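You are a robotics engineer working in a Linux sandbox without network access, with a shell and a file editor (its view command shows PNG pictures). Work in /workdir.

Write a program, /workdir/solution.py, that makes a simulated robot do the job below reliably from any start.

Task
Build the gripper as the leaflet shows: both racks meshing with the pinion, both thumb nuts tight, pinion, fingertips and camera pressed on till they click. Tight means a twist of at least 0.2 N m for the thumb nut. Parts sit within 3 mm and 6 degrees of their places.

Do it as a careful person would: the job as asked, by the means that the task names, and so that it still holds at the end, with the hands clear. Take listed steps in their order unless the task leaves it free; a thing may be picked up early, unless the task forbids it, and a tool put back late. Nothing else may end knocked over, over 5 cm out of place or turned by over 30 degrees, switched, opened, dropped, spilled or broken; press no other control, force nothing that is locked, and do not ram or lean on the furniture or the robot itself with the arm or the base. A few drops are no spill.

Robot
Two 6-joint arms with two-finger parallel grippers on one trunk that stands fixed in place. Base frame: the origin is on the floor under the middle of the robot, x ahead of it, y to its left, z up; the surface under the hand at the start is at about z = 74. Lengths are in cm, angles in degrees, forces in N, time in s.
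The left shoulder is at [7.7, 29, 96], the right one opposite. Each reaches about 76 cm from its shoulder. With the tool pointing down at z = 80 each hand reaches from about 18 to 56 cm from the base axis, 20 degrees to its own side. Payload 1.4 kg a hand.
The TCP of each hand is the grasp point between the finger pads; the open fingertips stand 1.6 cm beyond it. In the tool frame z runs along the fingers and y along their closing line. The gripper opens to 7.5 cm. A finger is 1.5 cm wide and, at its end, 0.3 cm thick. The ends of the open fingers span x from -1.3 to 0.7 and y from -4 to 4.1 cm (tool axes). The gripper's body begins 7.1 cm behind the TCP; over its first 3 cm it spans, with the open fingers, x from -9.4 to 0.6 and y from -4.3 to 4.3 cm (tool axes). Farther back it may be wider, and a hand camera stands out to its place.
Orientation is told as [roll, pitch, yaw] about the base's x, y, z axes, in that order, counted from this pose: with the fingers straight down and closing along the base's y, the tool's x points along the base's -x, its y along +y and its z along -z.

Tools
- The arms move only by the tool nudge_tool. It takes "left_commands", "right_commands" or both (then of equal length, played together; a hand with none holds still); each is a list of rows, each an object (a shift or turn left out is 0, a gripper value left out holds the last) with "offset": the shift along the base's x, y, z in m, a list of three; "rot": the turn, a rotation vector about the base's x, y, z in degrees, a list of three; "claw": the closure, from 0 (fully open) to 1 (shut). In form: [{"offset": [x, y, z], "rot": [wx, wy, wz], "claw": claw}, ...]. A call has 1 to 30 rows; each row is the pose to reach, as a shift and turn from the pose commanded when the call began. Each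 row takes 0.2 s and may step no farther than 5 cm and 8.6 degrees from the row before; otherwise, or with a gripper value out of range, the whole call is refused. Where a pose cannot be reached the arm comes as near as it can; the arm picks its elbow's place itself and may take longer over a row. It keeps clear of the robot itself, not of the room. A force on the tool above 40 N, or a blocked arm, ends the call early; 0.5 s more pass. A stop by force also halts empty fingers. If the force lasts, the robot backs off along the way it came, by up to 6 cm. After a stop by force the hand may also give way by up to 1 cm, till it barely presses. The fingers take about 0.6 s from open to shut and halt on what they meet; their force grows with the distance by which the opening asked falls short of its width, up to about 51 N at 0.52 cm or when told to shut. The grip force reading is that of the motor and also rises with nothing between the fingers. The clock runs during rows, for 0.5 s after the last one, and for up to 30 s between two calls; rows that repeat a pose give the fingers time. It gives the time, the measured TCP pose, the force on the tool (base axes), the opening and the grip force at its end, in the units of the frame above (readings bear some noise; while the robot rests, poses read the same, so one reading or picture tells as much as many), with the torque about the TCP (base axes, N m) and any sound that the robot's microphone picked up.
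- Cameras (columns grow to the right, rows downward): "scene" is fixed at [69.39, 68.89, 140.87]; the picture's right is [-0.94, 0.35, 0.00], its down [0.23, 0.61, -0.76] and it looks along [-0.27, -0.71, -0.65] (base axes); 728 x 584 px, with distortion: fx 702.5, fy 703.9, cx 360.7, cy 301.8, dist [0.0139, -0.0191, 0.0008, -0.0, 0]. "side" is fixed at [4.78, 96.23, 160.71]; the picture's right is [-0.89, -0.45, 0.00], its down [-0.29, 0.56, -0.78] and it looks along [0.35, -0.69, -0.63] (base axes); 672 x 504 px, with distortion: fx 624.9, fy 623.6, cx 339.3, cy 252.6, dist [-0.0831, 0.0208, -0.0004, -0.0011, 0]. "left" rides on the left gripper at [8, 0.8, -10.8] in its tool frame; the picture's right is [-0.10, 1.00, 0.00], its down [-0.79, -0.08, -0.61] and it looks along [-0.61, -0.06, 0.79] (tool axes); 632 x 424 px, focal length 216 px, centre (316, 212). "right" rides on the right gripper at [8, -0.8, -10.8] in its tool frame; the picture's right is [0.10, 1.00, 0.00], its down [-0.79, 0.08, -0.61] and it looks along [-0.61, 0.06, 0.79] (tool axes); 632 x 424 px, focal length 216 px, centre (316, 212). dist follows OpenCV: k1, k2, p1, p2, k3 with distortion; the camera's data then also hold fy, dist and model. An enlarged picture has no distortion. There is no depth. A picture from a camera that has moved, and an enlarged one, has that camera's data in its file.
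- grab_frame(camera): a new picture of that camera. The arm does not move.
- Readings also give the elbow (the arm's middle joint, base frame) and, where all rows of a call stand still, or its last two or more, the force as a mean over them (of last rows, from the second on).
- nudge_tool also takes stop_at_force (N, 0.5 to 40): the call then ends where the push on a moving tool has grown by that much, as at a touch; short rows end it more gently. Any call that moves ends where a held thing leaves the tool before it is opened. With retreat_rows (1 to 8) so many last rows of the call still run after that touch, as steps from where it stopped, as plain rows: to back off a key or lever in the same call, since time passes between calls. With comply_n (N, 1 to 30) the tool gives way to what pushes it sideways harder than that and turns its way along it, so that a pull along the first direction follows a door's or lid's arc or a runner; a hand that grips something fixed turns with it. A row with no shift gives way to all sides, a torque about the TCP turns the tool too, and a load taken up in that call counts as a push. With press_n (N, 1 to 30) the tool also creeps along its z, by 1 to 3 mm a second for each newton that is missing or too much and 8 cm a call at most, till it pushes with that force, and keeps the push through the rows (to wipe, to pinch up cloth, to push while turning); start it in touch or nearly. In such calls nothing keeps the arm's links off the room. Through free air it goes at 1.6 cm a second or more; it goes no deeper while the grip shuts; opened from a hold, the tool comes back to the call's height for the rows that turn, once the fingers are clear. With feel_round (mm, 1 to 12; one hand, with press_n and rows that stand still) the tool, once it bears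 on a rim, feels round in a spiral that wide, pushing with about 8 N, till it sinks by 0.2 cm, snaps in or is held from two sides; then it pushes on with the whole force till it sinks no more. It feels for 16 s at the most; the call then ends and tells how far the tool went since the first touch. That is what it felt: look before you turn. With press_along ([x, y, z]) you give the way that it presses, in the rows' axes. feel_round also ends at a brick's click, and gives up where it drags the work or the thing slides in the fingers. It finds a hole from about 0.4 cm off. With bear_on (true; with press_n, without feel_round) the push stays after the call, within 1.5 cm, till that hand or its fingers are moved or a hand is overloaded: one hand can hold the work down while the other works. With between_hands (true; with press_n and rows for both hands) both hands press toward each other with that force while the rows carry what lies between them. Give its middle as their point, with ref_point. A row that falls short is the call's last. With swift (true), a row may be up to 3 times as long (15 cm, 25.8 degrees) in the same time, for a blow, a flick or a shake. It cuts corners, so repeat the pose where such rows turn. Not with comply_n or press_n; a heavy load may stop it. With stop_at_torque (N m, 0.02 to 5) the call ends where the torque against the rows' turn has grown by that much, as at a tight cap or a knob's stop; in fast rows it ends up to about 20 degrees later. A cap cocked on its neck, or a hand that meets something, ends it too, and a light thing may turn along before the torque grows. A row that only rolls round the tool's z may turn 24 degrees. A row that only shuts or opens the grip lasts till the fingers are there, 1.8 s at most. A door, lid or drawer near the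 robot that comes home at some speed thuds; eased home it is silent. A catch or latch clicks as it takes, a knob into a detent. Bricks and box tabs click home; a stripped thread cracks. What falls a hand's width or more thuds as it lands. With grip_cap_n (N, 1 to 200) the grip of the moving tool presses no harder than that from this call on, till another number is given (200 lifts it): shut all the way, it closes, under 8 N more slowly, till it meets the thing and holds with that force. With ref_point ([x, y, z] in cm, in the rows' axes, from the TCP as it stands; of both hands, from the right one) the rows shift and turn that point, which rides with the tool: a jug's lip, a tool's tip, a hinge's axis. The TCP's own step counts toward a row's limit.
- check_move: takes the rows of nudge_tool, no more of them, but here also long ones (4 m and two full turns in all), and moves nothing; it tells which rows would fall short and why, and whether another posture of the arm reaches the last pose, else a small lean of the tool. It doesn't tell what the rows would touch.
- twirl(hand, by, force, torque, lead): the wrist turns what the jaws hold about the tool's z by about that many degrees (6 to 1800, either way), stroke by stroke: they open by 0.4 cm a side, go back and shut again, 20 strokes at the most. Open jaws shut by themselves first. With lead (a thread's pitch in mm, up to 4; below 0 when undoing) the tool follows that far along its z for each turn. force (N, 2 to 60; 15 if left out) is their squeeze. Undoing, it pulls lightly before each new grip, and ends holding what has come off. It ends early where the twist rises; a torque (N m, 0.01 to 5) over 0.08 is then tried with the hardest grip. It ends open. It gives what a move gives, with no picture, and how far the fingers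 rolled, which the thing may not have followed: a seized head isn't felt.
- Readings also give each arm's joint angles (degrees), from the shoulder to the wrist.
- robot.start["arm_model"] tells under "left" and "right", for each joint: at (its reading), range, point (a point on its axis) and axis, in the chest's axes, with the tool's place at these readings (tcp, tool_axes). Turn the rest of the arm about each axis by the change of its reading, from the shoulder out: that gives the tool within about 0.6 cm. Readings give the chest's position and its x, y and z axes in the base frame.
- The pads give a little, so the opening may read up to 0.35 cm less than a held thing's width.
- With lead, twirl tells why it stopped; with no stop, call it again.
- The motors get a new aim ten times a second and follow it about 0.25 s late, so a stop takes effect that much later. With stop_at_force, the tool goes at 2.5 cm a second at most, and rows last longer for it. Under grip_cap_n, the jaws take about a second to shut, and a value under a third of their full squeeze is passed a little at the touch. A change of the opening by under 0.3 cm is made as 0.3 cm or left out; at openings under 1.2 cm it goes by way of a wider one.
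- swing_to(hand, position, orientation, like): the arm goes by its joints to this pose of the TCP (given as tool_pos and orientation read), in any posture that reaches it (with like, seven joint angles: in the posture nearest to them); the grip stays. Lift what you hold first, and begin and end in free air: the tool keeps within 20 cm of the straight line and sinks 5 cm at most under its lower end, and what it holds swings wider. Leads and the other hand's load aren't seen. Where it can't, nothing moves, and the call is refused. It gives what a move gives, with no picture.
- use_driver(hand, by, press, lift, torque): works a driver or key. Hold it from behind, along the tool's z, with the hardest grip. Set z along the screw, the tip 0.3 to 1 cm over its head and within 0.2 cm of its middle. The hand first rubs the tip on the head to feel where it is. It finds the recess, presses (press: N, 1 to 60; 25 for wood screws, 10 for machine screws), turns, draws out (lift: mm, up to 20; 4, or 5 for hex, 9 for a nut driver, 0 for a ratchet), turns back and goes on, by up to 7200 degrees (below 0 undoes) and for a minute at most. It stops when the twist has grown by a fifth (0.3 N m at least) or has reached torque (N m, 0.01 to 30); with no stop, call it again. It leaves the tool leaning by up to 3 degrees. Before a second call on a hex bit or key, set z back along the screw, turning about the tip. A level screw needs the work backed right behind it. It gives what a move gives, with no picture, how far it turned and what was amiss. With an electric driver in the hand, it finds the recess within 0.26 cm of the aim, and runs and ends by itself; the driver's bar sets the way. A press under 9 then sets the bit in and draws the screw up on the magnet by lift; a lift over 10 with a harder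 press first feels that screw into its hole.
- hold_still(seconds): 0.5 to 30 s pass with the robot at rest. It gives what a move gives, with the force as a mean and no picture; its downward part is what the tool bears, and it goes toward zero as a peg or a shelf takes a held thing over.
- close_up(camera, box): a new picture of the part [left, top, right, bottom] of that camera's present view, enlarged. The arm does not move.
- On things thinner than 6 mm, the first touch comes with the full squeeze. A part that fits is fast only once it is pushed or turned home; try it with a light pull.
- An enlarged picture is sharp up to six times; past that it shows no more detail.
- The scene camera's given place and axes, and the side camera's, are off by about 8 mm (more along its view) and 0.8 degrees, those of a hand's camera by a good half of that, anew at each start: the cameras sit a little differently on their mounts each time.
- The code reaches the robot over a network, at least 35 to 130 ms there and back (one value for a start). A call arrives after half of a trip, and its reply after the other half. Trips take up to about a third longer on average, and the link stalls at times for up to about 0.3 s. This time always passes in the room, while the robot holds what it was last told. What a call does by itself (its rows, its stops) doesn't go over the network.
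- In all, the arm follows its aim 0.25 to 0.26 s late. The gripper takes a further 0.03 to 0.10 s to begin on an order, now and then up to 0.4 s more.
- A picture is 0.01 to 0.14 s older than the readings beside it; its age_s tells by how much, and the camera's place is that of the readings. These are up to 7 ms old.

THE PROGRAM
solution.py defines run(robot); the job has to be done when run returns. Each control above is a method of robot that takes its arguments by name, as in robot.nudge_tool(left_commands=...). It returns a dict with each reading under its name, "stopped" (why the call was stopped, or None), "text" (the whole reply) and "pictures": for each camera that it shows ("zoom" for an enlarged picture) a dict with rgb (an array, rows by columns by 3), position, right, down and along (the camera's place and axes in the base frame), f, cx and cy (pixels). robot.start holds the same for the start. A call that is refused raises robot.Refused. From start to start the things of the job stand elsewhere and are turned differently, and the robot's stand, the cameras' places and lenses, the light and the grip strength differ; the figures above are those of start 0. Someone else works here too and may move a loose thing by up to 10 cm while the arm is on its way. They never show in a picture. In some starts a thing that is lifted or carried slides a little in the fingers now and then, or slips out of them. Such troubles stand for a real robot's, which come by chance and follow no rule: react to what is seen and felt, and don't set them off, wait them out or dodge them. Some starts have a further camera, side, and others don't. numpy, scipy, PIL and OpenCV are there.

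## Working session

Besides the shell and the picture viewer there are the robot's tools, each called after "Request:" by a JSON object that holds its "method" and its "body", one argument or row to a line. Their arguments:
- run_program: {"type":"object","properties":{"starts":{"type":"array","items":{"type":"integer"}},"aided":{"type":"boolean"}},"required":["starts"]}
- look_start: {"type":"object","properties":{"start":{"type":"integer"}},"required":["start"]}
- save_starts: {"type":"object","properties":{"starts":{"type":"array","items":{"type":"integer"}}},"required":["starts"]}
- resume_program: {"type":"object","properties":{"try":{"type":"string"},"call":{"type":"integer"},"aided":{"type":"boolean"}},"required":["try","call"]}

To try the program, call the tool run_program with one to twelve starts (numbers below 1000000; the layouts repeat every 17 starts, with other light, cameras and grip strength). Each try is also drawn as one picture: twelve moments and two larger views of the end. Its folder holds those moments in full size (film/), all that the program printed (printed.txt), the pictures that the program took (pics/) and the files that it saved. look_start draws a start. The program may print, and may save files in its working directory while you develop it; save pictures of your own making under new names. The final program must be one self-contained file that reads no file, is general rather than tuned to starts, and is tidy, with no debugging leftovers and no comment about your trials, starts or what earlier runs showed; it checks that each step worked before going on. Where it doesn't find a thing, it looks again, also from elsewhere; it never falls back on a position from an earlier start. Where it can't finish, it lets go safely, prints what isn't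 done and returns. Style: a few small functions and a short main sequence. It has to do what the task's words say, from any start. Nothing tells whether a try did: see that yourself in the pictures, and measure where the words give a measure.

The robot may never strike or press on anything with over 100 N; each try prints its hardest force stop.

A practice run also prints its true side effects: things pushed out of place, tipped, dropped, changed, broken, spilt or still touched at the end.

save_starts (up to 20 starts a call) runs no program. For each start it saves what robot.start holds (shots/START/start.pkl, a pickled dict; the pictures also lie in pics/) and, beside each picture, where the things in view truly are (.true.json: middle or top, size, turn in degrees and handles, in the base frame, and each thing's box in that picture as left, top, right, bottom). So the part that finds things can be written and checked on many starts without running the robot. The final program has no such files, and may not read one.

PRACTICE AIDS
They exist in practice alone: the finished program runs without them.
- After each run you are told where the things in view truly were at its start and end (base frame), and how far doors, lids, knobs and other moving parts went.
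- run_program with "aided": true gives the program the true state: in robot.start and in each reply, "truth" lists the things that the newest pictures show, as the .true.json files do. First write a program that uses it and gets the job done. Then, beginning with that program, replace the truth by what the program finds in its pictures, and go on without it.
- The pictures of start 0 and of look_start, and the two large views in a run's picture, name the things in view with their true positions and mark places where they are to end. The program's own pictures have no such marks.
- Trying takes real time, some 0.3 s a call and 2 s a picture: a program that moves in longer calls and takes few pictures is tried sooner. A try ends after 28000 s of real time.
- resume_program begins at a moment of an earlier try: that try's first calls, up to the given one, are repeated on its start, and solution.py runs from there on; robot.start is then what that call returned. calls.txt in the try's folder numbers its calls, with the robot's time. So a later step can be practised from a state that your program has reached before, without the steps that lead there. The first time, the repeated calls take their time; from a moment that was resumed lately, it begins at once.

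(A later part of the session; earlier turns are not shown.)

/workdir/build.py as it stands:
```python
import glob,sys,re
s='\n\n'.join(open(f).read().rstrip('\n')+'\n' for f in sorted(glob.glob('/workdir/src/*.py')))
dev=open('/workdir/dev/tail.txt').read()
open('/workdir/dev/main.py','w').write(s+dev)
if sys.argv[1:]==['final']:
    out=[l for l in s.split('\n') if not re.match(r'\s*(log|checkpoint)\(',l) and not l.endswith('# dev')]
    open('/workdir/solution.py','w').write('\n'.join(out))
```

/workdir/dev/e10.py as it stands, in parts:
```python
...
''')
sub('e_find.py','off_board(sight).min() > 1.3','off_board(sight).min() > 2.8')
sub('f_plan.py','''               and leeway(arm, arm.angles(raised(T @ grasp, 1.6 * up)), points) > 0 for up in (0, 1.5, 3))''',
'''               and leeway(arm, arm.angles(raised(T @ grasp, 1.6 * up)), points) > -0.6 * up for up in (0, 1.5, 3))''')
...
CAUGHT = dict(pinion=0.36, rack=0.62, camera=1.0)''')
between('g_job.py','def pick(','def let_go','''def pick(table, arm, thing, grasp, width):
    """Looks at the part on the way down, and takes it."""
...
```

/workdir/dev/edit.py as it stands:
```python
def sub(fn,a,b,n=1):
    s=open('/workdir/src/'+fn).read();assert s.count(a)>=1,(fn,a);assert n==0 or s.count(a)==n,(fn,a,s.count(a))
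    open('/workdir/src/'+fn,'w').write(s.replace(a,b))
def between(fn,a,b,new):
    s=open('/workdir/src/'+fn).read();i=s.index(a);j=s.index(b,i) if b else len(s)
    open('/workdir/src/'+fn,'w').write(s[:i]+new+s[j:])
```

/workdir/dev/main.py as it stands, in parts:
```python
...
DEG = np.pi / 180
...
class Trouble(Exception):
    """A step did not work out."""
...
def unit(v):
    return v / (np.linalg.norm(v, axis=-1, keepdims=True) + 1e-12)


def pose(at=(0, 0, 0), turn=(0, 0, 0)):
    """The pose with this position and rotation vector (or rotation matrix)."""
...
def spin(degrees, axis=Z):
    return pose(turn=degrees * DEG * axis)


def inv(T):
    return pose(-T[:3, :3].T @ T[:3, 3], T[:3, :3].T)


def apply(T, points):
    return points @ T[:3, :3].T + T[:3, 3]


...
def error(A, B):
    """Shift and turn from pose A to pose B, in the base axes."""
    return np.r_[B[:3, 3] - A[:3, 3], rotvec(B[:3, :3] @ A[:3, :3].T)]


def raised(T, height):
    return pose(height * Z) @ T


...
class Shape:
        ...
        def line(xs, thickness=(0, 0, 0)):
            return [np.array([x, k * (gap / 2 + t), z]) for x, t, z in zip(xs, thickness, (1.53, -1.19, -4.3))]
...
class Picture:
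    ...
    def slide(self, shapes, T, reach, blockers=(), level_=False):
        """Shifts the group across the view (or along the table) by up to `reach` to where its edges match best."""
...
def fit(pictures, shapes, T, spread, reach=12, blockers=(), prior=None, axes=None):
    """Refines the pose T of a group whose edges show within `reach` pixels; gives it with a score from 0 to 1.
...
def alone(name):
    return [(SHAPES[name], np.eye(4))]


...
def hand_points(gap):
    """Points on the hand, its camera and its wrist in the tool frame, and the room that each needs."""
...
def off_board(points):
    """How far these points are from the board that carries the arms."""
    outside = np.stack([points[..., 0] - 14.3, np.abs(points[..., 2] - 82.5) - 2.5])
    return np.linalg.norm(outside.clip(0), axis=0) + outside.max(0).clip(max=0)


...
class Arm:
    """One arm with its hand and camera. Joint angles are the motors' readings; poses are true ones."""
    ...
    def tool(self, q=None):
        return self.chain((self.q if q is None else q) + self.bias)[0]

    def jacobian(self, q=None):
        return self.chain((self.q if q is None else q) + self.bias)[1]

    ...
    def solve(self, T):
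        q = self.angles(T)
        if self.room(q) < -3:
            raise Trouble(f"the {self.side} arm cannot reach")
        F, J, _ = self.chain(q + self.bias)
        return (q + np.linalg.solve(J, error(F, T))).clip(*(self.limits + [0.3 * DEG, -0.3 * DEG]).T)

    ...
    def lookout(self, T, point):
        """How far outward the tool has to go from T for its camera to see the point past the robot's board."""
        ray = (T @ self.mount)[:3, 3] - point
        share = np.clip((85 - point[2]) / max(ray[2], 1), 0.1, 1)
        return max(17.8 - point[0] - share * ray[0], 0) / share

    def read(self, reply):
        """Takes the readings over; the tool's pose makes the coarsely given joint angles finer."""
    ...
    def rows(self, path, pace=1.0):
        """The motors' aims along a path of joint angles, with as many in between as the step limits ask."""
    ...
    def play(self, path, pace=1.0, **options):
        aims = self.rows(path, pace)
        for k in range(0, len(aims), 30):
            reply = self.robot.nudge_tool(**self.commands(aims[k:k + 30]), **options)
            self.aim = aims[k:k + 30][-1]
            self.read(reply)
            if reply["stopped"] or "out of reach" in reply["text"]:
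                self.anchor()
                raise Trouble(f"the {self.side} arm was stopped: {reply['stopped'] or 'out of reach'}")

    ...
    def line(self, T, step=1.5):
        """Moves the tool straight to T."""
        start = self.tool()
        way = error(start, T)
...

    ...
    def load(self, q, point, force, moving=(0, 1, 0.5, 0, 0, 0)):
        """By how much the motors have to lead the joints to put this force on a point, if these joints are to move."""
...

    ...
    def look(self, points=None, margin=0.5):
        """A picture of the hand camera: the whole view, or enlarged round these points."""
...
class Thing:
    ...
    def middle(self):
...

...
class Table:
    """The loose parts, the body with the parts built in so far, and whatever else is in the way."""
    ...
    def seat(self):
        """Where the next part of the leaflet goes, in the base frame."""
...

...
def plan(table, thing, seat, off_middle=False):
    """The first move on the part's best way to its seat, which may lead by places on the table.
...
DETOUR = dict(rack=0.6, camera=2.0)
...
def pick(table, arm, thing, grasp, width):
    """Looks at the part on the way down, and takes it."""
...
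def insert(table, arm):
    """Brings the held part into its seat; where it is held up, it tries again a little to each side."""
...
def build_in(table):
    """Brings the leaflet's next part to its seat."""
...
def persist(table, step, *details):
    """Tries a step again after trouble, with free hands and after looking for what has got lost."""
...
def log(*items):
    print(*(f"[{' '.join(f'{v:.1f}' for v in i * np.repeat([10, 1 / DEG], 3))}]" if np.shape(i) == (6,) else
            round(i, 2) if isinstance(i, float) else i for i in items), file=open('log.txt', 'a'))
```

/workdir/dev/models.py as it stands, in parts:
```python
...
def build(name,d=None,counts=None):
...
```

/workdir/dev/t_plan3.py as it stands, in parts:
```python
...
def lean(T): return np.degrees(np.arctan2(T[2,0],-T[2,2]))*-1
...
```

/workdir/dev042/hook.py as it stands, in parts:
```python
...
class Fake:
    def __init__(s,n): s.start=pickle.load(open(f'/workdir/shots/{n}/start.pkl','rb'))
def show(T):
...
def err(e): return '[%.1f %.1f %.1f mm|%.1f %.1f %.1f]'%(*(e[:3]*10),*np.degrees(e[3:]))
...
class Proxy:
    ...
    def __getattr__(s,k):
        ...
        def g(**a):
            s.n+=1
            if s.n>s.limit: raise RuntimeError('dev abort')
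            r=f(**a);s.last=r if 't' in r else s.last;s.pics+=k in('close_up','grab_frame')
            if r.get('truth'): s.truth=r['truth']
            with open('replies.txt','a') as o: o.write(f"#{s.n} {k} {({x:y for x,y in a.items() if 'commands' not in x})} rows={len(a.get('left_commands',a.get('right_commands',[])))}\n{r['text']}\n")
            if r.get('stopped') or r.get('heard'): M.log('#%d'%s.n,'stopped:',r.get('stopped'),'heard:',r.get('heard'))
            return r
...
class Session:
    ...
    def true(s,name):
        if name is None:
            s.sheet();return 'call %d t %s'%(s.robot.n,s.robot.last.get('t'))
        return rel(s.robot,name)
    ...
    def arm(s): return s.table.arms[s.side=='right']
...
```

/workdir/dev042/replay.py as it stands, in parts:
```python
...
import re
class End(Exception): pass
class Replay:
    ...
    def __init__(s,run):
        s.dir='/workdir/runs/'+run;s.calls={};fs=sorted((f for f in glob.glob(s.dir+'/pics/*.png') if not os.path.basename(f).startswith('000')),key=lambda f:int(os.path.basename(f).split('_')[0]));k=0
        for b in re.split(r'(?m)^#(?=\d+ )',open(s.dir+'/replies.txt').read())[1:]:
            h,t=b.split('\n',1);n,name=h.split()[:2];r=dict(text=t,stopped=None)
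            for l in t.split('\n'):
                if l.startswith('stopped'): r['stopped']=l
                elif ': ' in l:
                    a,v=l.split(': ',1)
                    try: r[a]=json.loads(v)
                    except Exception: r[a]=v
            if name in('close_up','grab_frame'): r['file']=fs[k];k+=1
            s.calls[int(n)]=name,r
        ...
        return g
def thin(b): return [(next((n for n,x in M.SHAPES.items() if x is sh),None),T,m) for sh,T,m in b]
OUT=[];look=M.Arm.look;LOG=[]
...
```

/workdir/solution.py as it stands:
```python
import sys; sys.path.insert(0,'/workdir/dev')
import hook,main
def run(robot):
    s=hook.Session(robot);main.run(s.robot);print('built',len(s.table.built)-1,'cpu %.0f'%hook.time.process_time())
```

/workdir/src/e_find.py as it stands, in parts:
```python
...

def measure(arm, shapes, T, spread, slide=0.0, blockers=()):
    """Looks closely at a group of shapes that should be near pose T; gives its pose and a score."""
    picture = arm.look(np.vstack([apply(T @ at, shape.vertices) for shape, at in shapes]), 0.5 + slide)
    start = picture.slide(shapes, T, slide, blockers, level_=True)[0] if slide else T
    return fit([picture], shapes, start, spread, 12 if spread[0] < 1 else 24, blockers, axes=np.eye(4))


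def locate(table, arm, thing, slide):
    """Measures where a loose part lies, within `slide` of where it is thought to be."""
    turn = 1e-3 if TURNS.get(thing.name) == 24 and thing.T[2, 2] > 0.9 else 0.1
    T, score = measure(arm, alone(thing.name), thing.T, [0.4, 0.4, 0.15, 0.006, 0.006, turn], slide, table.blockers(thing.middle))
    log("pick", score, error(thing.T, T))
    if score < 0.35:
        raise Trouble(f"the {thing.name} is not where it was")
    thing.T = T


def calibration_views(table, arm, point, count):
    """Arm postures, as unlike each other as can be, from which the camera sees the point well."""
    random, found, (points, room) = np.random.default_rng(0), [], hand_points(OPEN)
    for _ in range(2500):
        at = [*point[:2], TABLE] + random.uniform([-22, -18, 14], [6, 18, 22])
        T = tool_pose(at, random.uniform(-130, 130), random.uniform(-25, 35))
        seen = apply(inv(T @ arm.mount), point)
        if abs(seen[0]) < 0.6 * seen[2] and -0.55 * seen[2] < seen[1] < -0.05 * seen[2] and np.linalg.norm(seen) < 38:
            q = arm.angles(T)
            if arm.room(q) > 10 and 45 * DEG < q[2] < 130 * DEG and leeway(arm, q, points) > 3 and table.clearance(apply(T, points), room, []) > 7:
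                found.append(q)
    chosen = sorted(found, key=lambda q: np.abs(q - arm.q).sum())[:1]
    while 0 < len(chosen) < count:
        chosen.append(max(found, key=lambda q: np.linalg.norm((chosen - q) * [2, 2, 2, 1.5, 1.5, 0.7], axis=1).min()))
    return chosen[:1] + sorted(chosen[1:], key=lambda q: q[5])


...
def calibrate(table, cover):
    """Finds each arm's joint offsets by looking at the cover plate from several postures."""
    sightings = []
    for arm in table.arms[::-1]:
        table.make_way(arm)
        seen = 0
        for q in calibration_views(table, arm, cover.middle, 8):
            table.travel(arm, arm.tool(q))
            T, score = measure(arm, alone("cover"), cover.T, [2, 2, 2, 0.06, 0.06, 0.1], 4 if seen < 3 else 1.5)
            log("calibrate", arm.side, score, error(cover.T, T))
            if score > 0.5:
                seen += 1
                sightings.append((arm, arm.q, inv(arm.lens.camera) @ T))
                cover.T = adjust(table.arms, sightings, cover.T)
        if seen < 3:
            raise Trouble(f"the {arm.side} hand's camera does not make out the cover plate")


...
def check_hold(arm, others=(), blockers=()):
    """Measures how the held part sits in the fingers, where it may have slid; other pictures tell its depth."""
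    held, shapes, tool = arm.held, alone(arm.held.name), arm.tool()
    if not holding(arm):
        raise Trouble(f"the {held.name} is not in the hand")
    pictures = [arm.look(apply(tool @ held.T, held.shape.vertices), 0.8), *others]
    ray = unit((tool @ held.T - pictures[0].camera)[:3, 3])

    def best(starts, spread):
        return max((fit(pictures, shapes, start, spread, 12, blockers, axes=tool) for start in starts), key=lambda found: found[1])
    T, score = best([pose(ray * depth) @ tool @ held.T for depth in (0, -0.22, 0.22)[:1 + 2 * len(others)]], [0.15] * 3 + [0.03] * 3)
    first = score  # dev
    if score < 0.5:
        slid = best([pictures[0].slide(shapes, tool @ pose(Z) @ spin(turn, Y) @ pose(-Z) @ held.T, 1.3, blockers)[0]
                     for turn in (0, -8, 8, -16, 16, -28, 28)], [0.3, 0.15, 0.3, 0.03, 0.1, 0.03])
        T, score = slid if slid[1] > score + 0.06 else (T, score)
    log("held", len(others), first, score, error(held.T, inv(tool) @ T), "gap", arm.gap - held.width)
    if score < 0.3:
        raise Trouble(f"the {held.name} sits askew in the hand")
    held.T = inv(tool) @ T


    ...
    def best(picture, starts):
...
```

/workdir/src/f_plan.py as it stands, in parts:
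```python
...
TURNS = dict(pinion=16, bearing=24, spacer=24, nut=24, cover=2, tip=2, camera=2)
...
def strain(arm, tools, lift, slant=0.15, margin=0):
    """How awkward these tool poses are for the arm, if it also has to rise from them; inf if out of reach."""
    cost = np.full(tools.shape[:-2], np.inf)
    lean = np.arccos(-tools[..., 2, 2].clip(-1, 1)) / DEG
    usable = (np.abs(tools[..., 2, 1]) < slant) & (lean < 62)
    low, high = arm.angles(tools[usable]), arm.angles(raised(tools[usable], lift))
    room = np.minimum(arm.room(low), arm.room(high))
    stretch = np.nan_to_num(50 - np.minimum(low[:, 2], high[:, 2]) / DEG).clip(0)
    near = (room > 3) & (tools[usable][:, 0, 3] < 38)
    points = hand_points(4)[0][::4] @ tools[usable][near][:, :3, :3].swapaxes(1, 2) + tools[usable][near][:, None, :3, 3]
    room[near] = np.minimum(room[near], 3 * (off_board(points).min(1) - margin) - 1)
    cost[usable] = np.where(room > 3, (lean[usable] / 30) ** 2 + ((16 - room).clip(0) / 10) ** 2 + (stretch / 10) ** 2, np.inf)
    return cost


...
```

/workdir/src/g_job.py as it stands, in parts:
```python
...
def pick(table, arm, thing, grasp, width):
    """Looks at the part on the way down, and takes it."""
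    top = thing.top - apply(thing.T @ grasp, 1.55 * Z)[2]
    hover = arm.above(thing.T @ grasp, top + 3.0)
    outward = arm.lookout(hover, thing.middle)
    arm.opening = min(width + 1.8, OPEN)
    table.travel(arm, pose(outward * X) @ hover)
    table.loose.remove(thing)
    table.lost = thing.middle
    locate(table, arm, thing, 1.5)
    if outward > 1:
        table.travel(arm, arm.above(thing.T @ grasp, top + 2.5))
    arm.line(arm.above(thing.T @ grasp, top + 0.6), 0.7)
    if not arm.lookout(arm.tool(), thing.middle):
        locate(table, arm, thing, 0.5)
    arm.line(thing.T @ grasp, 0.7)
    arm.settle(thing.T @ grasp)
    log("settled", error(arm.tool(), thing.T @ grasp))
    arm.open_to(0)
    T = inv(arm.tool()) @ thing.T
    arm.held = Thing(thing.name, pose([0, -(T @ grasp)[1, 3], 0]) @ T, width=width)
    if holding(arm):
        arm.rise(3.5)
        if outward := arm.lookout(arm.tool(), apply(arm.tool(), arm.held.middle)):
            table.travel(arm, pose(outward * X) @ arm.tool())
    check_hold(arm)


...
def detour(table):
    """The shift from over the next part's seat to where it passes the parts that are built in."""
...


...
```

View /workdir/m.png

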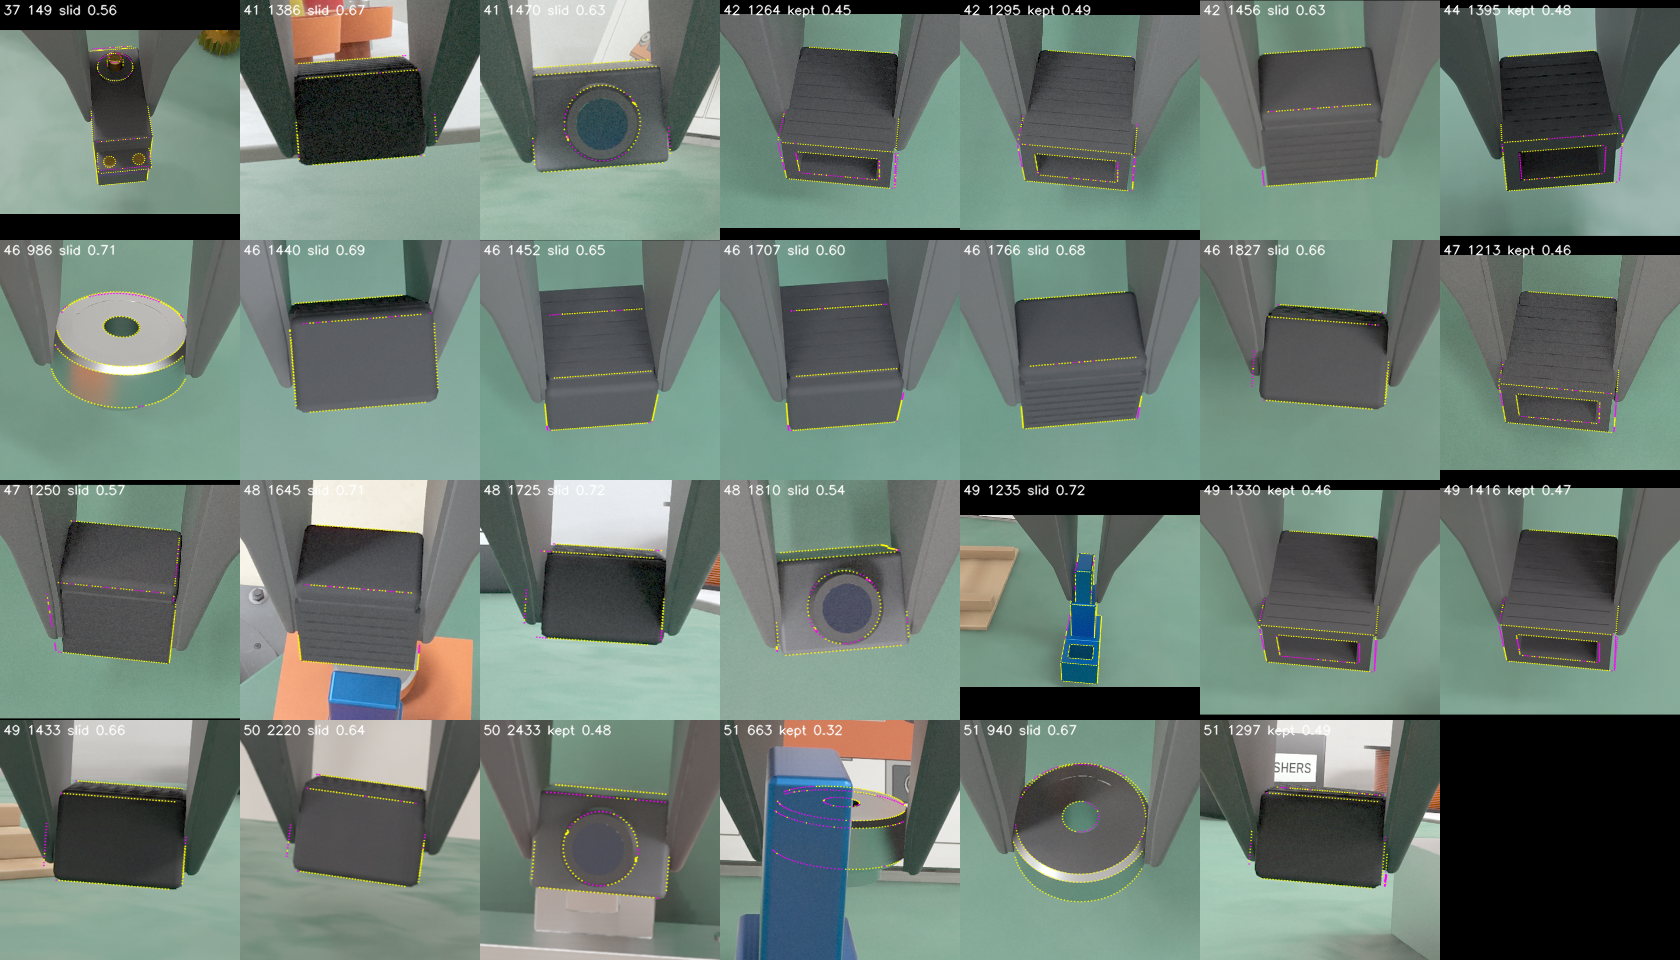

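```bash
cd /workdir/dev && cat > e11.py <<'E'
from edit import *
between('e_find.py','def measure(','def calibration_views(','''def locate(table, arm, thing, slide):
    """Measures where a loose part lies, within `slide` of where it is thought to be, along the table or across the view."""
    shapes, blockers = alone(thing.name), table.blockers(thing.middle)
    turn = 1e-3 if TURNS.get(thing.name) == 24 and thing.T[2, 2] > 0.9 else 0.1
    picture, found = arm.look(apply(thing.T, thing.shape.vertices), 0.5 + slide), []
    ray = unit(thing.middle - picture.camera[:3, 3])
    for depth, along_table in ((0, True), (0, False), (-0.7, False), (0.7, False)):
        start = picture.slide(shapes, pose(depth * ray) @ thing.T, slide, blockers, along_table)[0]
        T, score = fit([picture], shapes, start, [0.4, 0.4, 0.15, 0.006, 0.006, turn], 12, blockers, axes=np.eye(4))
        found.append((picture.evidence(thing.shape, T, blockers) * (1 + 0.15 * along_table), score, T))
    evidence, score, T = max(found, key=lambda guess: guess[0])
    log("pick", score, evidence, error(thing.T, T))
    if score < (0.35 if evidence > 1.1 * thing.shape.radius else 0.45):
        raise Trouble(f"the {thing.name} is not where it was")
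    thing.T = T


''')
sub('e_find.py','''            T, score = measure(arm, alone("cover"), cover.T, [2, 2, 2, 0.06, 0.06, 0.1], 4 if seen < 3 else 1.5)
''','''            slide = 4 if seen < 3 else 1.5
            picture = arm.look(apply(cover.T, cover.shape.vertices), 0.5 + slide)
            T = picture.slide(alone("cover"), cover.T, slide, level_=True)[0]
            T, score = fit([picture], alone("cover"), T, [2, 2, 2, 0.06, 0.06, 0.1], 24, axes=np.eye(4))
''')
between('e_find.py','''    def best(starts, spread):
        return max((fit(pictures''','''    log("held"''','''    def best(starts, spread):
        found = [fit(pictures, shapes, start, spread, 12, blockers, axes=tool) for start in starts]
        return max(((sum(picture.evidence(held.shape, T, blockers) for picture in pictures), score, T) for T, score in found),
                   key=lambda guess: guess[0])
    depths = (0, -0.22, 0.22) if others else (0,)
    evidence, score, T = best([pose(ray * depth) @ tool @ held.T for depth in depths], [0.15] * 3 + [0.03] * 3)
    first = score  # dev
    if score < 0.5:
        slid = best([pictures[0].slide(shapes, tool @ pose(Z) @ spin(turn, Y) @ pose(-Z) @ held.T, 1.3, blockers)[0]
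                     for turn in (0, -8, 8, -16, 16, -28, 28)], [0.3, 0.15, 0.3, 0.03, 0.1, 0.03])
        score, T = slid[1:] if slid[0] > 1.15 * max(evidence, 0) else (score, T)
''')
sub('g_job.py','''    arm.line(thing.T @ grasp, 0.7)
''','''    arm.line(thing.T @ grasp, 0.5)
''')
sub('f_plan.py','''    near = (room > 3)''','''    fold = np.nan_to_num(-20 - low[:, 3] / DEG).clip(0)
    near = (room > 3)''')
sub('f_plan.py','''    cost[usable] = np.where(room > 3, (lean[usable] / 30) ** 2 + ((16 - room).clip(0) / 10) ** 2 + (stretch / 10) ** 2, np.inf)''',
'''    cost[usable] = np.where(room > 3, np.square([lean[usable] / 30, (16 - room).clip(0) / 10, stretch / 10, fold / 8]).sum(0), np.inf)''')
E
python3 e11.py; cd ..; python3 build.py; cd dev; export OMP_NUM_THREADS=1 OPENBLAS_NUM_THREADS=1; python3 t_near2.py | cut -c1-170 | head -11; (python3 t_plan.py 0 1 2 3 4 5 6 7 8 > a.txt 2>&1 &); python3 t_plan.py 9 10 11 12 13 14 15 16 > b.txt 2>&1; sleep 25; cat a.txt b.txt | cut -c1-250
```

```text
2 tip (18.73 -3.87 74.75 y-155.0 t90.0)
   ['False left n4 w2.3 z[-0.3 -0.1 -0.9] x[-0.9 -0.4  0.3] lee -0.5', 'False right n4 w2.3 z[-0.3 -0.1 -0.9] x[-0.9 -0.4  0.3] lee -0.4']
   ['False left n8 w2.3 z[-0.5 -0.2 -0.9] x[-0.8 -0.4  0.5] lee -0.1', 'False right n2 w2.3 z[-0.5 -0.2 -0.9] x[-0.8 -0.4  0.5] lee -1.1']
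   ['False left n4 w2.3 z[-0.3 -0.1 -0.9] x[-0.9 -0.4  0.3] lee -0.6', 'False right n4 w2.3 z[-0.3 -0.1 -0.9] x[-0.9 -0.4  0.3] lee -0.5']
   ['False left n2 w2.3 z[-0.5 -0.2 -0.9] x[-0.8 -0.4  0.5] lee -1.1', 'False right n4 w2.3 z[-0.5 -0.2 -0.9] x[-0.8 -0.4  0.5] lee -0.9']
   ['False left n4 w2.3 z[-0.3 -0.1 -0.9] x[-0.9 -0.4  0.3] lee -0.3', 'False right n4 w2.3 z[-0.3 -0.1 -0.9] x[-0.9 -0.4  0.3] lee -0.4']
   ['False left n4 w2.3 z[-0.3 -0.1 -0.9] x[-0.9 -0.4  0.3] lee -0.3', 'False right n2 w2.3 z[-0.5 -0.2 -0.9] x[-0.8 -0.4  0.5] lee -1.1']
   ['False left n8 w2.3 z[-0.5 -0.2 -0.9] x[-0.8 -0.4  0.5] lee 0.3', 'False right n2 w2.3 z[-0.5 -0.2 -0.9] x[-0.8 -0.4  0.5] lee -1.1']
   ['False left n4 w2.3 z[-0.5 -0.2 -0.9] x[-0.8 -0.4  0.5] lee -0.3', 'False right n4 w2.3 z[-0.5 -0.2 -0.9] x[-0.8 -0.4  0.5] lee 0.8']
   ['False left n4 w2.3 z[-0.3 -0.1 -0.9] x[-0.9 -0.4  0.3] lee -0.3', 'False right n4 w2.3 z[-0.3 -0.1 -0.9] x[-0.9 -0.4  0.3] lee -0.7']
10 tip (19.05 -1.39 74.75 y4.0 t90.0)
0 inf (48.80 14.64 74.00 y-6.0 t0.0) -> 0 1.4 (35.50 -22.50 74.00 y-20.0 t0.0) n2 3s
    ser 2:0, pin 1:0, bea 2:0, rac 2:4, rac 2:0, spa 2:0, spa 1:6, cov 1:3 L19, nut 2:4, nut 1:0, fin 1:0, fin 2:2, tip 2:5, tip 2:6, cam 2:12 6s
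1 1.5 (43.17 17.87 74.00 y-23.0 t0.0) stay 4s
    ser 2:1, pin 1:0, bea 1:0, rac 1:1, rac 1:1, spa 1:0, spa 1:0, cov 1:3 L19, nut 1:0, nut 2:0, fin 1:3, fin 2:0, tip 3:5, tip 2:5, cam 2:13 6s
2 inf (41.45 6.32 74.00 y95.0 t0.0) -> 0 1.4 (40.50 5.00 74.00 y-120.0 t0.0) n1 3s
    ser 1:4, pin 1:0, bea 1:0, rac 1:0, rac 1:0, spa 1:0, spa 1:0, cov 1:3 L19, nut 1:0, nut 1:0, fin 1:1, fin 1:4, tip 3:5, tip 3:8, cam 1:12 5s
3 inf (30.05 -3.17 74.00 y-94.0 t0.0) -> 0 1.4 (35.50 27.50 74.00 y-160.0 t0.0) n2 3s
    ser 2:0, pin 1:1, bea 1:0, rac 1:1, rac 1:1, spa 1:0, spa 1:1, cov 1:3 L19, nut 1:0, nut 2:0, fin 2:2, fin 2:0, tip 2:5, tip 2:5, cam 2:11 5s
4 1.8 (40.92 17.15 74.00 y5.0 t0.0) stay 3s
    ser 1:0, pin 1:6, bea 1:0, rac 1:0, rac 1:6, spa 1:1, spa 1:0, cov 1:3 L19, nut 1:0, nut 2:4, fin 1:0, fin 2:0, tip 3:5, tip 3:11, cam 2:15 6s
5 inf (29.65 16.37 74.00 y-86.0 t0.0) -> 0 1.4 (38.00 -20.00 74.00 y-140.0 t0.0) n1 4s
    ser 2:0, pin 1:2, bea 2:0, rac 2:0, rac 2:0, spa 2:0, spa 2:0, cov 1:7 L30, nut 1:0, nut 1:0, fin 1:1, fin 2:2, tip 3:5, tip 2:5, cam 2:14 6s
6 inf (31.25 6.58 74.00 y-85.0 t0.0) -> 0 1.4 (40.50 7.50 74.00 y-120.0 t0.0) n1 3s
    ser 1:0, pin 1:3, bea 1:0, rac 1:0, rac 2:4, spa 1:0, spa 1:1, cov 1:3 L19, nut 2:4, nut 2:0, fin 2:4, fin 2:2, tip 2:5, tip 3:5, cam 2:12 6s
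7 inf (38.17 20.04 74.00 y119.0 t0.0) -> 0 1.4 (38.00 17.50 74.00 y180.0 t0.0) n1 3s
    ser 1:0, pin 1:0, bea 1:0, rac 1:0, rac 1:3, spa 1:0, spa 1:0, cov 1:3 L19, nut 1:0, nut 1:1, fin 1:2, fin 2:1, tip 3:5, tip 3:5, cam 2:12 5s
8 1.8 (37.23 7.25 74.00 y4.0 t0.0) stay 3s
    ser 2:0, pin 1:0, bea 1:0, rac 1:0, rac 1:1, spa 1:0, spa 1:2, cov 1:3 L19, nut 1:3, nut 1:0, fin 1:0, fin 1:1, tip 3:5, tip 2:5, cam 3:15 6s
9 inf (46.37 14.79 74.00 y-66.0 t0.0) -> 0 1.4 (38.00 10.00 74.00 y180.0 t0.0) n2 4s
    ser 2:4, pin 1:0, bea 1:0, rac 2:0, rac 2:1, spa 1:0, spa 1:0, cov 1:3 L19, nut 1:0, nut 2:0, fin 2:4, fin 2:0, tip 2:5, tip 2:6, cam 2:12 6s
10 2.9 (33.10 25.71 74.00 y-71.0 t0.0) -> 0 1.4 (38.00 -10.00 74.00 y0.0 t0.0) n1 3s
    ser 2:0, pin 1:0, bea 1:1, rac 2:1, rac 1:1, spa 1:7, spa 1:0, cov 1:3 L19, nut 1:5, nut 1:0, fin 1:0, fin 2:2, tip 3:5, tip 3:6, cam 2:12 6s
11 inf (60.88 5.15 74.00 y1.0 t0.0) -> 0 1.4 (38.00 -22.50 74.00 y-140.0 t0.0) n2 3s
    ser 2:8, pin 1:2, bea 2:0, rac 1:1, rac 2:0, spa 2:0, spa 2:0, cov 1:3 L20, nut 1:0, nut 1:6, fin 1:1, fin 2:4, tip 3:5, tip 2:5, cam 2:12 5s
12 4.0 (47.93 14.09 74.00 y-103.0 t0.0) -> 0 1.4 (35.50 7.50 74.00 y40.0 t0.0) n1 3s
    ser 1:3, pin 1:0, bea 1:0, rac 2:4, rac 1:0, spa 1:0, spa 1:6, cov 1:3 L19, nut 1:0, nut 1:2, fin 2:2, fin 2:2, tip 3:5, tip 2:5, cam 2:12 6s
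13 inf (52.61 33.28 74.00 y110.0 t0.0) -> 0 1.4 (43.00 30.00 74.00 y180.0 t0.0) n1 3s
    ser 1:0, pin 1:0, bea 1:0, rac 1:0, rac 1:0, spa 1:0, spa 1:0, cov 1:3 L19, nut 1:0, nut 1:0, fin 2:0, fin 2:0, tip 3:5, tip 3:5, cam 2:11 6s
14 6.0 (50.54 20.98 74.00 y-97.0 t0.0) -> 0 1.4 (38.00 -2.50 74.00 y140.0 t0.0) n1 3s
    ser 1:6, pin 1:0, bea 1:0, rac 1:0, rac 1:4, spa 1:0, spa 1:1, cov 1:3 L19, nut 1:0, nut 1:1, fin 2:2, fin 2:7, tip 3:5, tip 3:8, cam 2:12 5s
15 inf (56.90 15.95 74.00 y0.0 t0.0) -> 0 1.4 (38.00 -7.50 74.00 y160.0 t0.0) n2 4s
    ser 2:1, pin 1:0, bea 1:0, rac 1:2, rac 2:0, spa 1:0, spa 2:3, cov 1:14 L40, nut 1:0, nut 1:2, fin 2:2, fin 1:3, tip 3:5, tip 3:5, cam 2:12 6s
16 3.2 (39.78 5.84 74.00 y7.0 t0.0) -> 0 1.4 (38.00 5.00 74.00 y20.0 t0.0) n1 3s
    ser 1:1, pin 1:1, bea 1:1, rac 1:0, rac 1:0, spa 1:0, spa 1:1, cov 1:3 L19, nut 1:0, nut 1:1, fin 1:0, fin 1:2, tip 3:5, tip 3:5, cam 2:12 6s
```

```bash
cd /workdir && cat > dev/tail2.txt <<'E'


import pickle, sys, time, types
_run = run


def true(name):
    return "call %d t %s" % (Proxy.n, Proxy.t)


def log(*items):
    print(*(f"[{' '.join(f'{v:.1f}' for v in i * np.repeat([10, 1 / DEG], 3))}]" if np.shape(i) == (6,) else
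            round(i, 2) if isinstance(i, float) else i for i in items), file=open('log.txt', 'a'))


class Proxy:
    n, t, table = 0, 0, None

    def __init__(s, robot):
        s._r, s.start = robot, robot.start

    def __getattr__(s, k):
        if k.startswith('_'):
            raise AttributeError(k)
        f = getattr(s._r, k)
        if isinstance(f, type):
            return f

        def g(**a):
            Proxy.n += 1
            if Proxy.n > 3300:
                raise Trouble('dev abort')
            r = f(**a)
            Proxy.t = r.get('t', Proxy.t)
            with open('replies.txt', 'a') as o:
                o.write(f"#{Proxy.n} {k} {({x: y for x, y in a.items() if 'commands' not in x})} rows={len(a.get('left_commands', a.get('right_commands', [])))}\n{r['text']}\n")
            if r.get('stopped') or r.get('heard'):
                log('#%d' % Proxy.n, 'stopped:', r.get('stopped'), 'heard:', r.get('heard'))
            return r
        return g


def checkpoint(tag, side=None):
    table = Proxy.table
    keep = [(a.robot, a.reply, a.lens.smooth, a.lens.rgb) for a in table.arms]
    for a in table.arms:
        a.robot = a.reply = a.lens.smooth = a.lens.rgb = None
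    if tag != 'hover':
        with suppress(Exception):
            pickle.dump((Proxy.n, table, side), open(f'{len(table.built)}{tag}_{Proxy.n}.pkl', 'wb'))
    for a, k in zip(table.arms, keep):
        a.robot, a.reply, a.lens.smooth, a.lens.rgb = k
    if tag == 'begin':
        log('STEP', len(table.built), 'call', Proxy.n, 't', Proxy.t, 'cpu %.0f' % time.process_time())


def run(robot):
    np.set_printoptions(precision=2, suppress=True, linewidth=200)
    module = sys.modules['main'] = types.ModuleType('main')
    for c in (Table, Arm, Thing, Shape, Picture):
        c.__module__ = 'main'
        setattr(module, c.__name__, c)
    init = Table.__init__

    def grab(t, arms):
        init(t, arms)
        Proxy.table = Proxy.table or t
    Table.__init__ = grab
    pickle.dump(robot.start, open('start.pkl', 'wb'))
    _run(Proxy(robot))
    print('built', len(Proxy.table.built) - 1, 'calls', Proxy.n, 't', Proxy.t)
E
cat >> build.py <<'E'
if sys.argv[1:]==['dev']:
    open('/workdir/solution.py','w').write(s+open('/workdir/dev/tail2.txt').read())
E
python3 build.py final && python3 -m py_compile solution.py && python3 -m pyflakes solution.py 2>&1 | head; grep -n 'log(\|true(\|checkpoint\|plan.info\| dev' solution.py; python3 build.py dev && mkdir -p /tmp/rt && cd /tmp/rt && cat > t.py <<'E'
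import sys,pickle,importlib.util,numpy as np
spec=importlib.util.spec_from_file_location('solution','/workdir/solution.py');S=importlib.util.module_from_spec(spec);spec.loader.exec_module(S)
import re,json,glob,os,cv2
src=open('/workdir/dev042/replay.py').read();exec(src[src.index('class End'):src.index('def thin')])
R=Replay('042_start46');R.n=0;R.start=pickle.load(open('/workdir/shots/12/start.pkl','rb'))
for h in('left','right'):
    d=json.load(open(f'{R.dir}/pics/000_{h}.json'));d['rgb']=cv2.imread(f'{R.dir}/pics/000_{h}.png')[...,::-1].copy();R.start['pictures'][h]=d
try: S.run(R)
except End as e: print('end',e)
E
rm -f log.txt replies.txt; timeout 500 python3 t.py; tail -12 log.txt; ls
```

```text
python3.13: No module named pyflakes
412:        logs = np.log(cv2.GaussianBlur(self.smooth, (0, 0), 0.5 + self.f / 1000) + 4)
1321:    cost = np.where((helper.room(q) > 5) & (q[..., 2] < 140 * DEG), 2 * np.log(side_views()[1]) + 0.1 * np.abs(q - helper.q).sum(-1), np.inf)
1325:        cost[k] -= np.log(1 + (((lens.pixels(seen + ray) - uv) * normals).sum(1) ** 2).sum())
1326:        cost[k] -= 0.5 * np.log(5 + len(lens.edges(SHAPES[table.built[mate][0]], table.body @ table.built[mate][1], blockers, 2)[0]))
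end (3, 'nudge_tool', 'close_up')
replies.txt
start.pkl
t.pytail: cannot open 'log.txt' for reading: No such file or directory
```

```bash
cd /workdir/dev && cat > t_dry.py <<'E'
from hook import *
import main as M
from main import *
sys.path.insert(0,'/workdir/dev042')
src=open('/workdir/dev042/replay.py').read();import re;exec(src[src.index('class End'):src.index('def thin')])
M.log=lambda *a:print(*(err(i) if np.shape(i)==(6,) else round(i,2) if isinstance(i,float) else i for i in a))
R=Replay('042_start47')
for k in(2,13):
    R.n,tb,_=pickle.load(open(glob.glob(R.dir+f'/{k}begin*')[0],'rb'))
    for a in tb.arms: a.robot=R;a.reply={}
    try: M.persist(tb,M.build_in)
    except End as e: print(e)
def play(s,path,pace=1.,**o):
    aims=s.rows(path,pace);s.q=np.array(path[-1]);s.aim=aims[-1];s.gap=max(s.opening,2.2)
    P=[off_board(apply(a,hand_points(s.gap)[0])).min() for a in aims]
    print('  play',s.side,len(aims),show(s.tool()),'board %.1f'%min(P),'rel',(apply(inv(tb.seat()),(s.tool()@s.held.T)[:3,3]).round(1) if s.held else ''))
Arm.play=play;Arm.anchor=lambda s:0
M.locate=lambda t,a,th,sl:print('  locate',a.lookout(a.tool(),th.middle));M.check_hold=lambda a,*k:print('  hold',a.lookout(a.tool(),apply(a.tool(),a.held.middle)))
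M.find_body=M.post_helper=lambda *a:0;M.sight=lambda t,a:error(t.seat(),a.tool()@a.held.T)
n,tb,_=pickle.load(open(glob.glob('/workdir/runs/042_start36/13begin*')[0],'rb'))
for a in tb.arms: a.reply={}
arm,T,g,w,place,last=plan(tb,th:=min((t for t in tb.loose if t.name=='tip'),key=lambda t:t.middle[0]),tb.seat());th.T=T;print(th.middle,(T@g)[:3,2]);pick(tb,arm,th,g,w)
n,tb,_=pickle.load(open(glob.glob('/workdir/runs/042_start36/4begin*')[0],'rb'))
for a in tb.arms: a.reply={}
M.leave=lambda *a:0;build_in(tb)
E
python3 t_dry.py 2>&1 | cut -c1-130 | awk 'NR<=400' | grep -v '^body\|^side\|^refit' | tail -95
```

```text
== pinion right 1 w 2.7 at [49.  3. 75.] lean 20 19
pick 0.83 7.54 [1.9 0.2 -0.9 mm|-0.0 -0.0 0.1]
pick 0.84 7.16 [0.1 -0.2 -0.2 mm|-0.1 0.0 -0.0]
settled [2.1 1.0 -0.2 mm|0.3 -0.1 -0.2]
held 0 0.86 0.86 [-0.3 0.2 -0.5 mm|-0.1 -0.1 0.0] gap -0.15
held 0 0.83 0.83 [-0.0 -0.0 0.1 mm|0.1 0.1 0.0] gap -0.15
helper 255 70 13 -3.14 -3.58
held 1 0.75 0.75 [1.2 -0.1 -1.5 mm|0.2 0.1 0.1] gap -0.15
line_up 0 beside 2.23 tilt 5.73 gap 2.07
held 1 0.71 0.71 [0.0 0.0 -0.1 mm|-0.2 0.1 -0.1] gap -0.15
line_up 1 beside 0.44 tilt 2.17 gap 0.4
held 1 0.72 0.72 [-0.1 -0.0 0.2 mm|0.1 -0.0 0.0] gap -0.15
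line_up 2 beside 0.02 tilt 1.3 gap 0.45
held 1 0.73 0.73 [0.0 0.0 -0.1 mm|-0.2 0.1 -0.1] gap -0.15
sink [-0.3 0.1 1.8 mm|-0.2 1.6 0.2]
press 19 [ 0. -0. -0.] [-0.5, -0.6, 22.3] snap
TRUE 
== tip right 3 w 2.28 at [ 29. -24.  75.] lean 0 0
pick 0.65 6.89 [0.1 2.8 -0.7 mm|0.0 -0.0 0.1]
pick 0.65 6.79 [-0.0 0.5 -0.2 mm|-0.0 -0.0 0.1]
settled [1.4 1.0 -0.1 mm|0.1 -0.3 0.0]
held 0 0.46 0.46 [0.4 -0.2 -0.2 mm|2.0 0.2 1.3] gap -0.17
held 0 0.51 0.51 [-0.0 -0.0 0.0 mm|-0.1 0.0 -0.0] gap -0.17
put [-3.0 2.4 10.3 mm|-24.7 -16.2 -0.6]
== tip right 2 w 2.28 at [ 47. -22.  75.] lean 50 -40
pick 0.75 4.66 [2.3 -6.3 -1.5 mm|0.1 -0.0 -0.2]
pick 0.71 4.57 [-0.1 0.4 -0.0 mm|-0.5 0.1 -0.3]
settled [1.2 -2.3 0.5 mm|0.6 0.4 -0.6]
(1231, 'close_up', 'nudge_tool')
[17.93 -4.71 74.75] [-0.47 -0.2  -0.86]
  play right 28 (18.52 -4.51 79.84 y-157.1 t30.2) board 2.4 rel 
  locate 0.0
  play right 7 (18.41 -4.51 77.44 y-157.1 t30.4) board 2.4 rel 
  play right 7 (18.41 -4.51 75.89 y-157.1 t30.4) board 3.5 rel 
settled [-0.0 -0.0 -0.0 mm|0.0 0.0 0.0]
  play right 2 (18.41 -4.51 75.89 y-157.1 t30.4) board 4.1 rel 
  play right 6 (18.41 -4.51 79.39 y-157.1 t30.3) board 2.6 rel [ 17.3 -11.2  -5.8]
  play right 4 (18.47 -4.51 79.39 y-157.1 t30.3) board 2.7 rel [ 17.2 -11.2  -5.8]
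  hold 0.0
== rack left 1 w 0.81 at [27. 16. 77.] lean -2 -1
  play right 28 (20.00 -54.00 98.00 y120.0 t10.0) board 11.8 rel 
  play left 35 (29.11 15.97 83.84 y-178.4 t1.1) board 9.9 rel 
  locate 0.0
  play left 7 (29.12 15.97 81.44 y-178.4 t1.4) board 8.2 rel 
  locate 0.0
  play left 8 (29.12 15.97 79.22 y-178.4 t1.7) board 6.8 rel 
settled [-0.0 0.0 -0.0 mm|0.0 -0.0 -0.0]
  play left 2 (29.12 15.97 79.22 y-178.4 t1.7) board 7.4 rel 
  hold 0.0
  play left 38 (36.43 5.07 84.65 y59.6 t0.5) board 8.0 rel [-0.  -0.6  3.3]
  hold 0.0
line_up 0 beside 1.61 tilt 3.08 gap 2.5
  play left 5 (36.61 4.89 82.80 y59.7 t0.6) board 14.1 rel [ 0.1 -0.4  1.5]
  play left 4 (37.13 4.59 82.80 y59.7 t0.6) board 14.2 rel [0.1 0.2 1.5]
line_up 1 beside 0.07 tilt 0.99 gap 0.65
  play left 2 (37.17 4.54 82.80 y59.7 t0.5) board 14.7 rel [0.1 0.3 1.5]
line_up 2 beside 0.0 tilt 0.85 gap 0.65
  play left 6 (36.86 4.85 81.61 y59.7 t2.2) board 13.9 rel [-0.1 -0.3  0.3]
sink [-1.9 1.9 2.9 mm|1.2 1.2 0.0]
  play left 11 (37.41 4.58 80.23 y58.4 t1.8) board 14.3 rel [-0.1  0.4 -1.1]
Traceback (most recent call last):
  File "/workdir/dev/t_dry.py", line 25, in <module>
    M.leave=lambda *a:0;build_in(tb)
                        ~~~~~~~~^^^^
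  File "/workdir/dev/main.py", line 1882, in build_in
    insert(table, arm)
    ~~~~~~^^^^^^^^^^^^
  File "/workdir/dev/main.py", line 1764, in insert
    height = sink(table, arm, height)
  File "/workdir/dev/main.py", line 1745, in sink
    arm.press((arm.tool() @ held.T)[:3, 3], forces.pop(0), aside)
    ~~~~~~~~~^^^^^^^^^^^^^^^^^^^^^^^^^^^^^^^^^^^^^^^^^^^^^^^^^^^^
  File "/workdir/dev/main.py", line 761, in press
    log("press", force, shove.round(1), self.reply[self.side + "_wrist_force"], self.sounds)
                                        ~~~~~~~~~~^^^^^^^^^^^^^^^^^^^^^^^^^^^^
KeyError: 'left_wrist_force'
```

```bash
cd /workdir/dev && cat > e12.py <<'E'
from edit import *
between('g_job.py','''            arc = arm.jacobian(arm.solve(mouth''','''        elif gap < 0.18''','''            goal = mouth @ inv(held.T)
            if held.name in DETOUR and gap > 1.3:
                for height in (gap + 0.3, 0.65) if look else (0.65,):
                    arm.line(raised(detour(table) @ goal, height), 1.0)
            arc = arm.jacobian(arm.solve(goal))[:3, 1]
            arm.line(pose(arc / arc[2] * 0.65) @ goal, 1.0)
''')
E
python3 e12.py; cd ..; python3 build.py dev; cd dev; python3 t_dry.py 2>&1 | cut -c1-130 | grep -A5 'line_up 0 beside 1.6'
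```

```text
line_up 0 beside 1.61 tilt 3.08 gap 2.5
  play left 5 (36.44 5.06 82.80 y59.7 t0.6) board 13.5 rel [-0.  -0.6  1.5]
  play left 4 (37.13 4.59 82.80 y59.7 t0.6) board 14.0 rel [0.1 0.2 1.5]
line_up 1 beside 0.07 tilt 0.99 gap 0.65
  play left 2 (37.17 4.54 82.80 y59.7 t0.5) board 14.7 rel [0.1 0.3 1.5]
line_up 2 beside 0.0 tilt 0.85 gap 0.65
```

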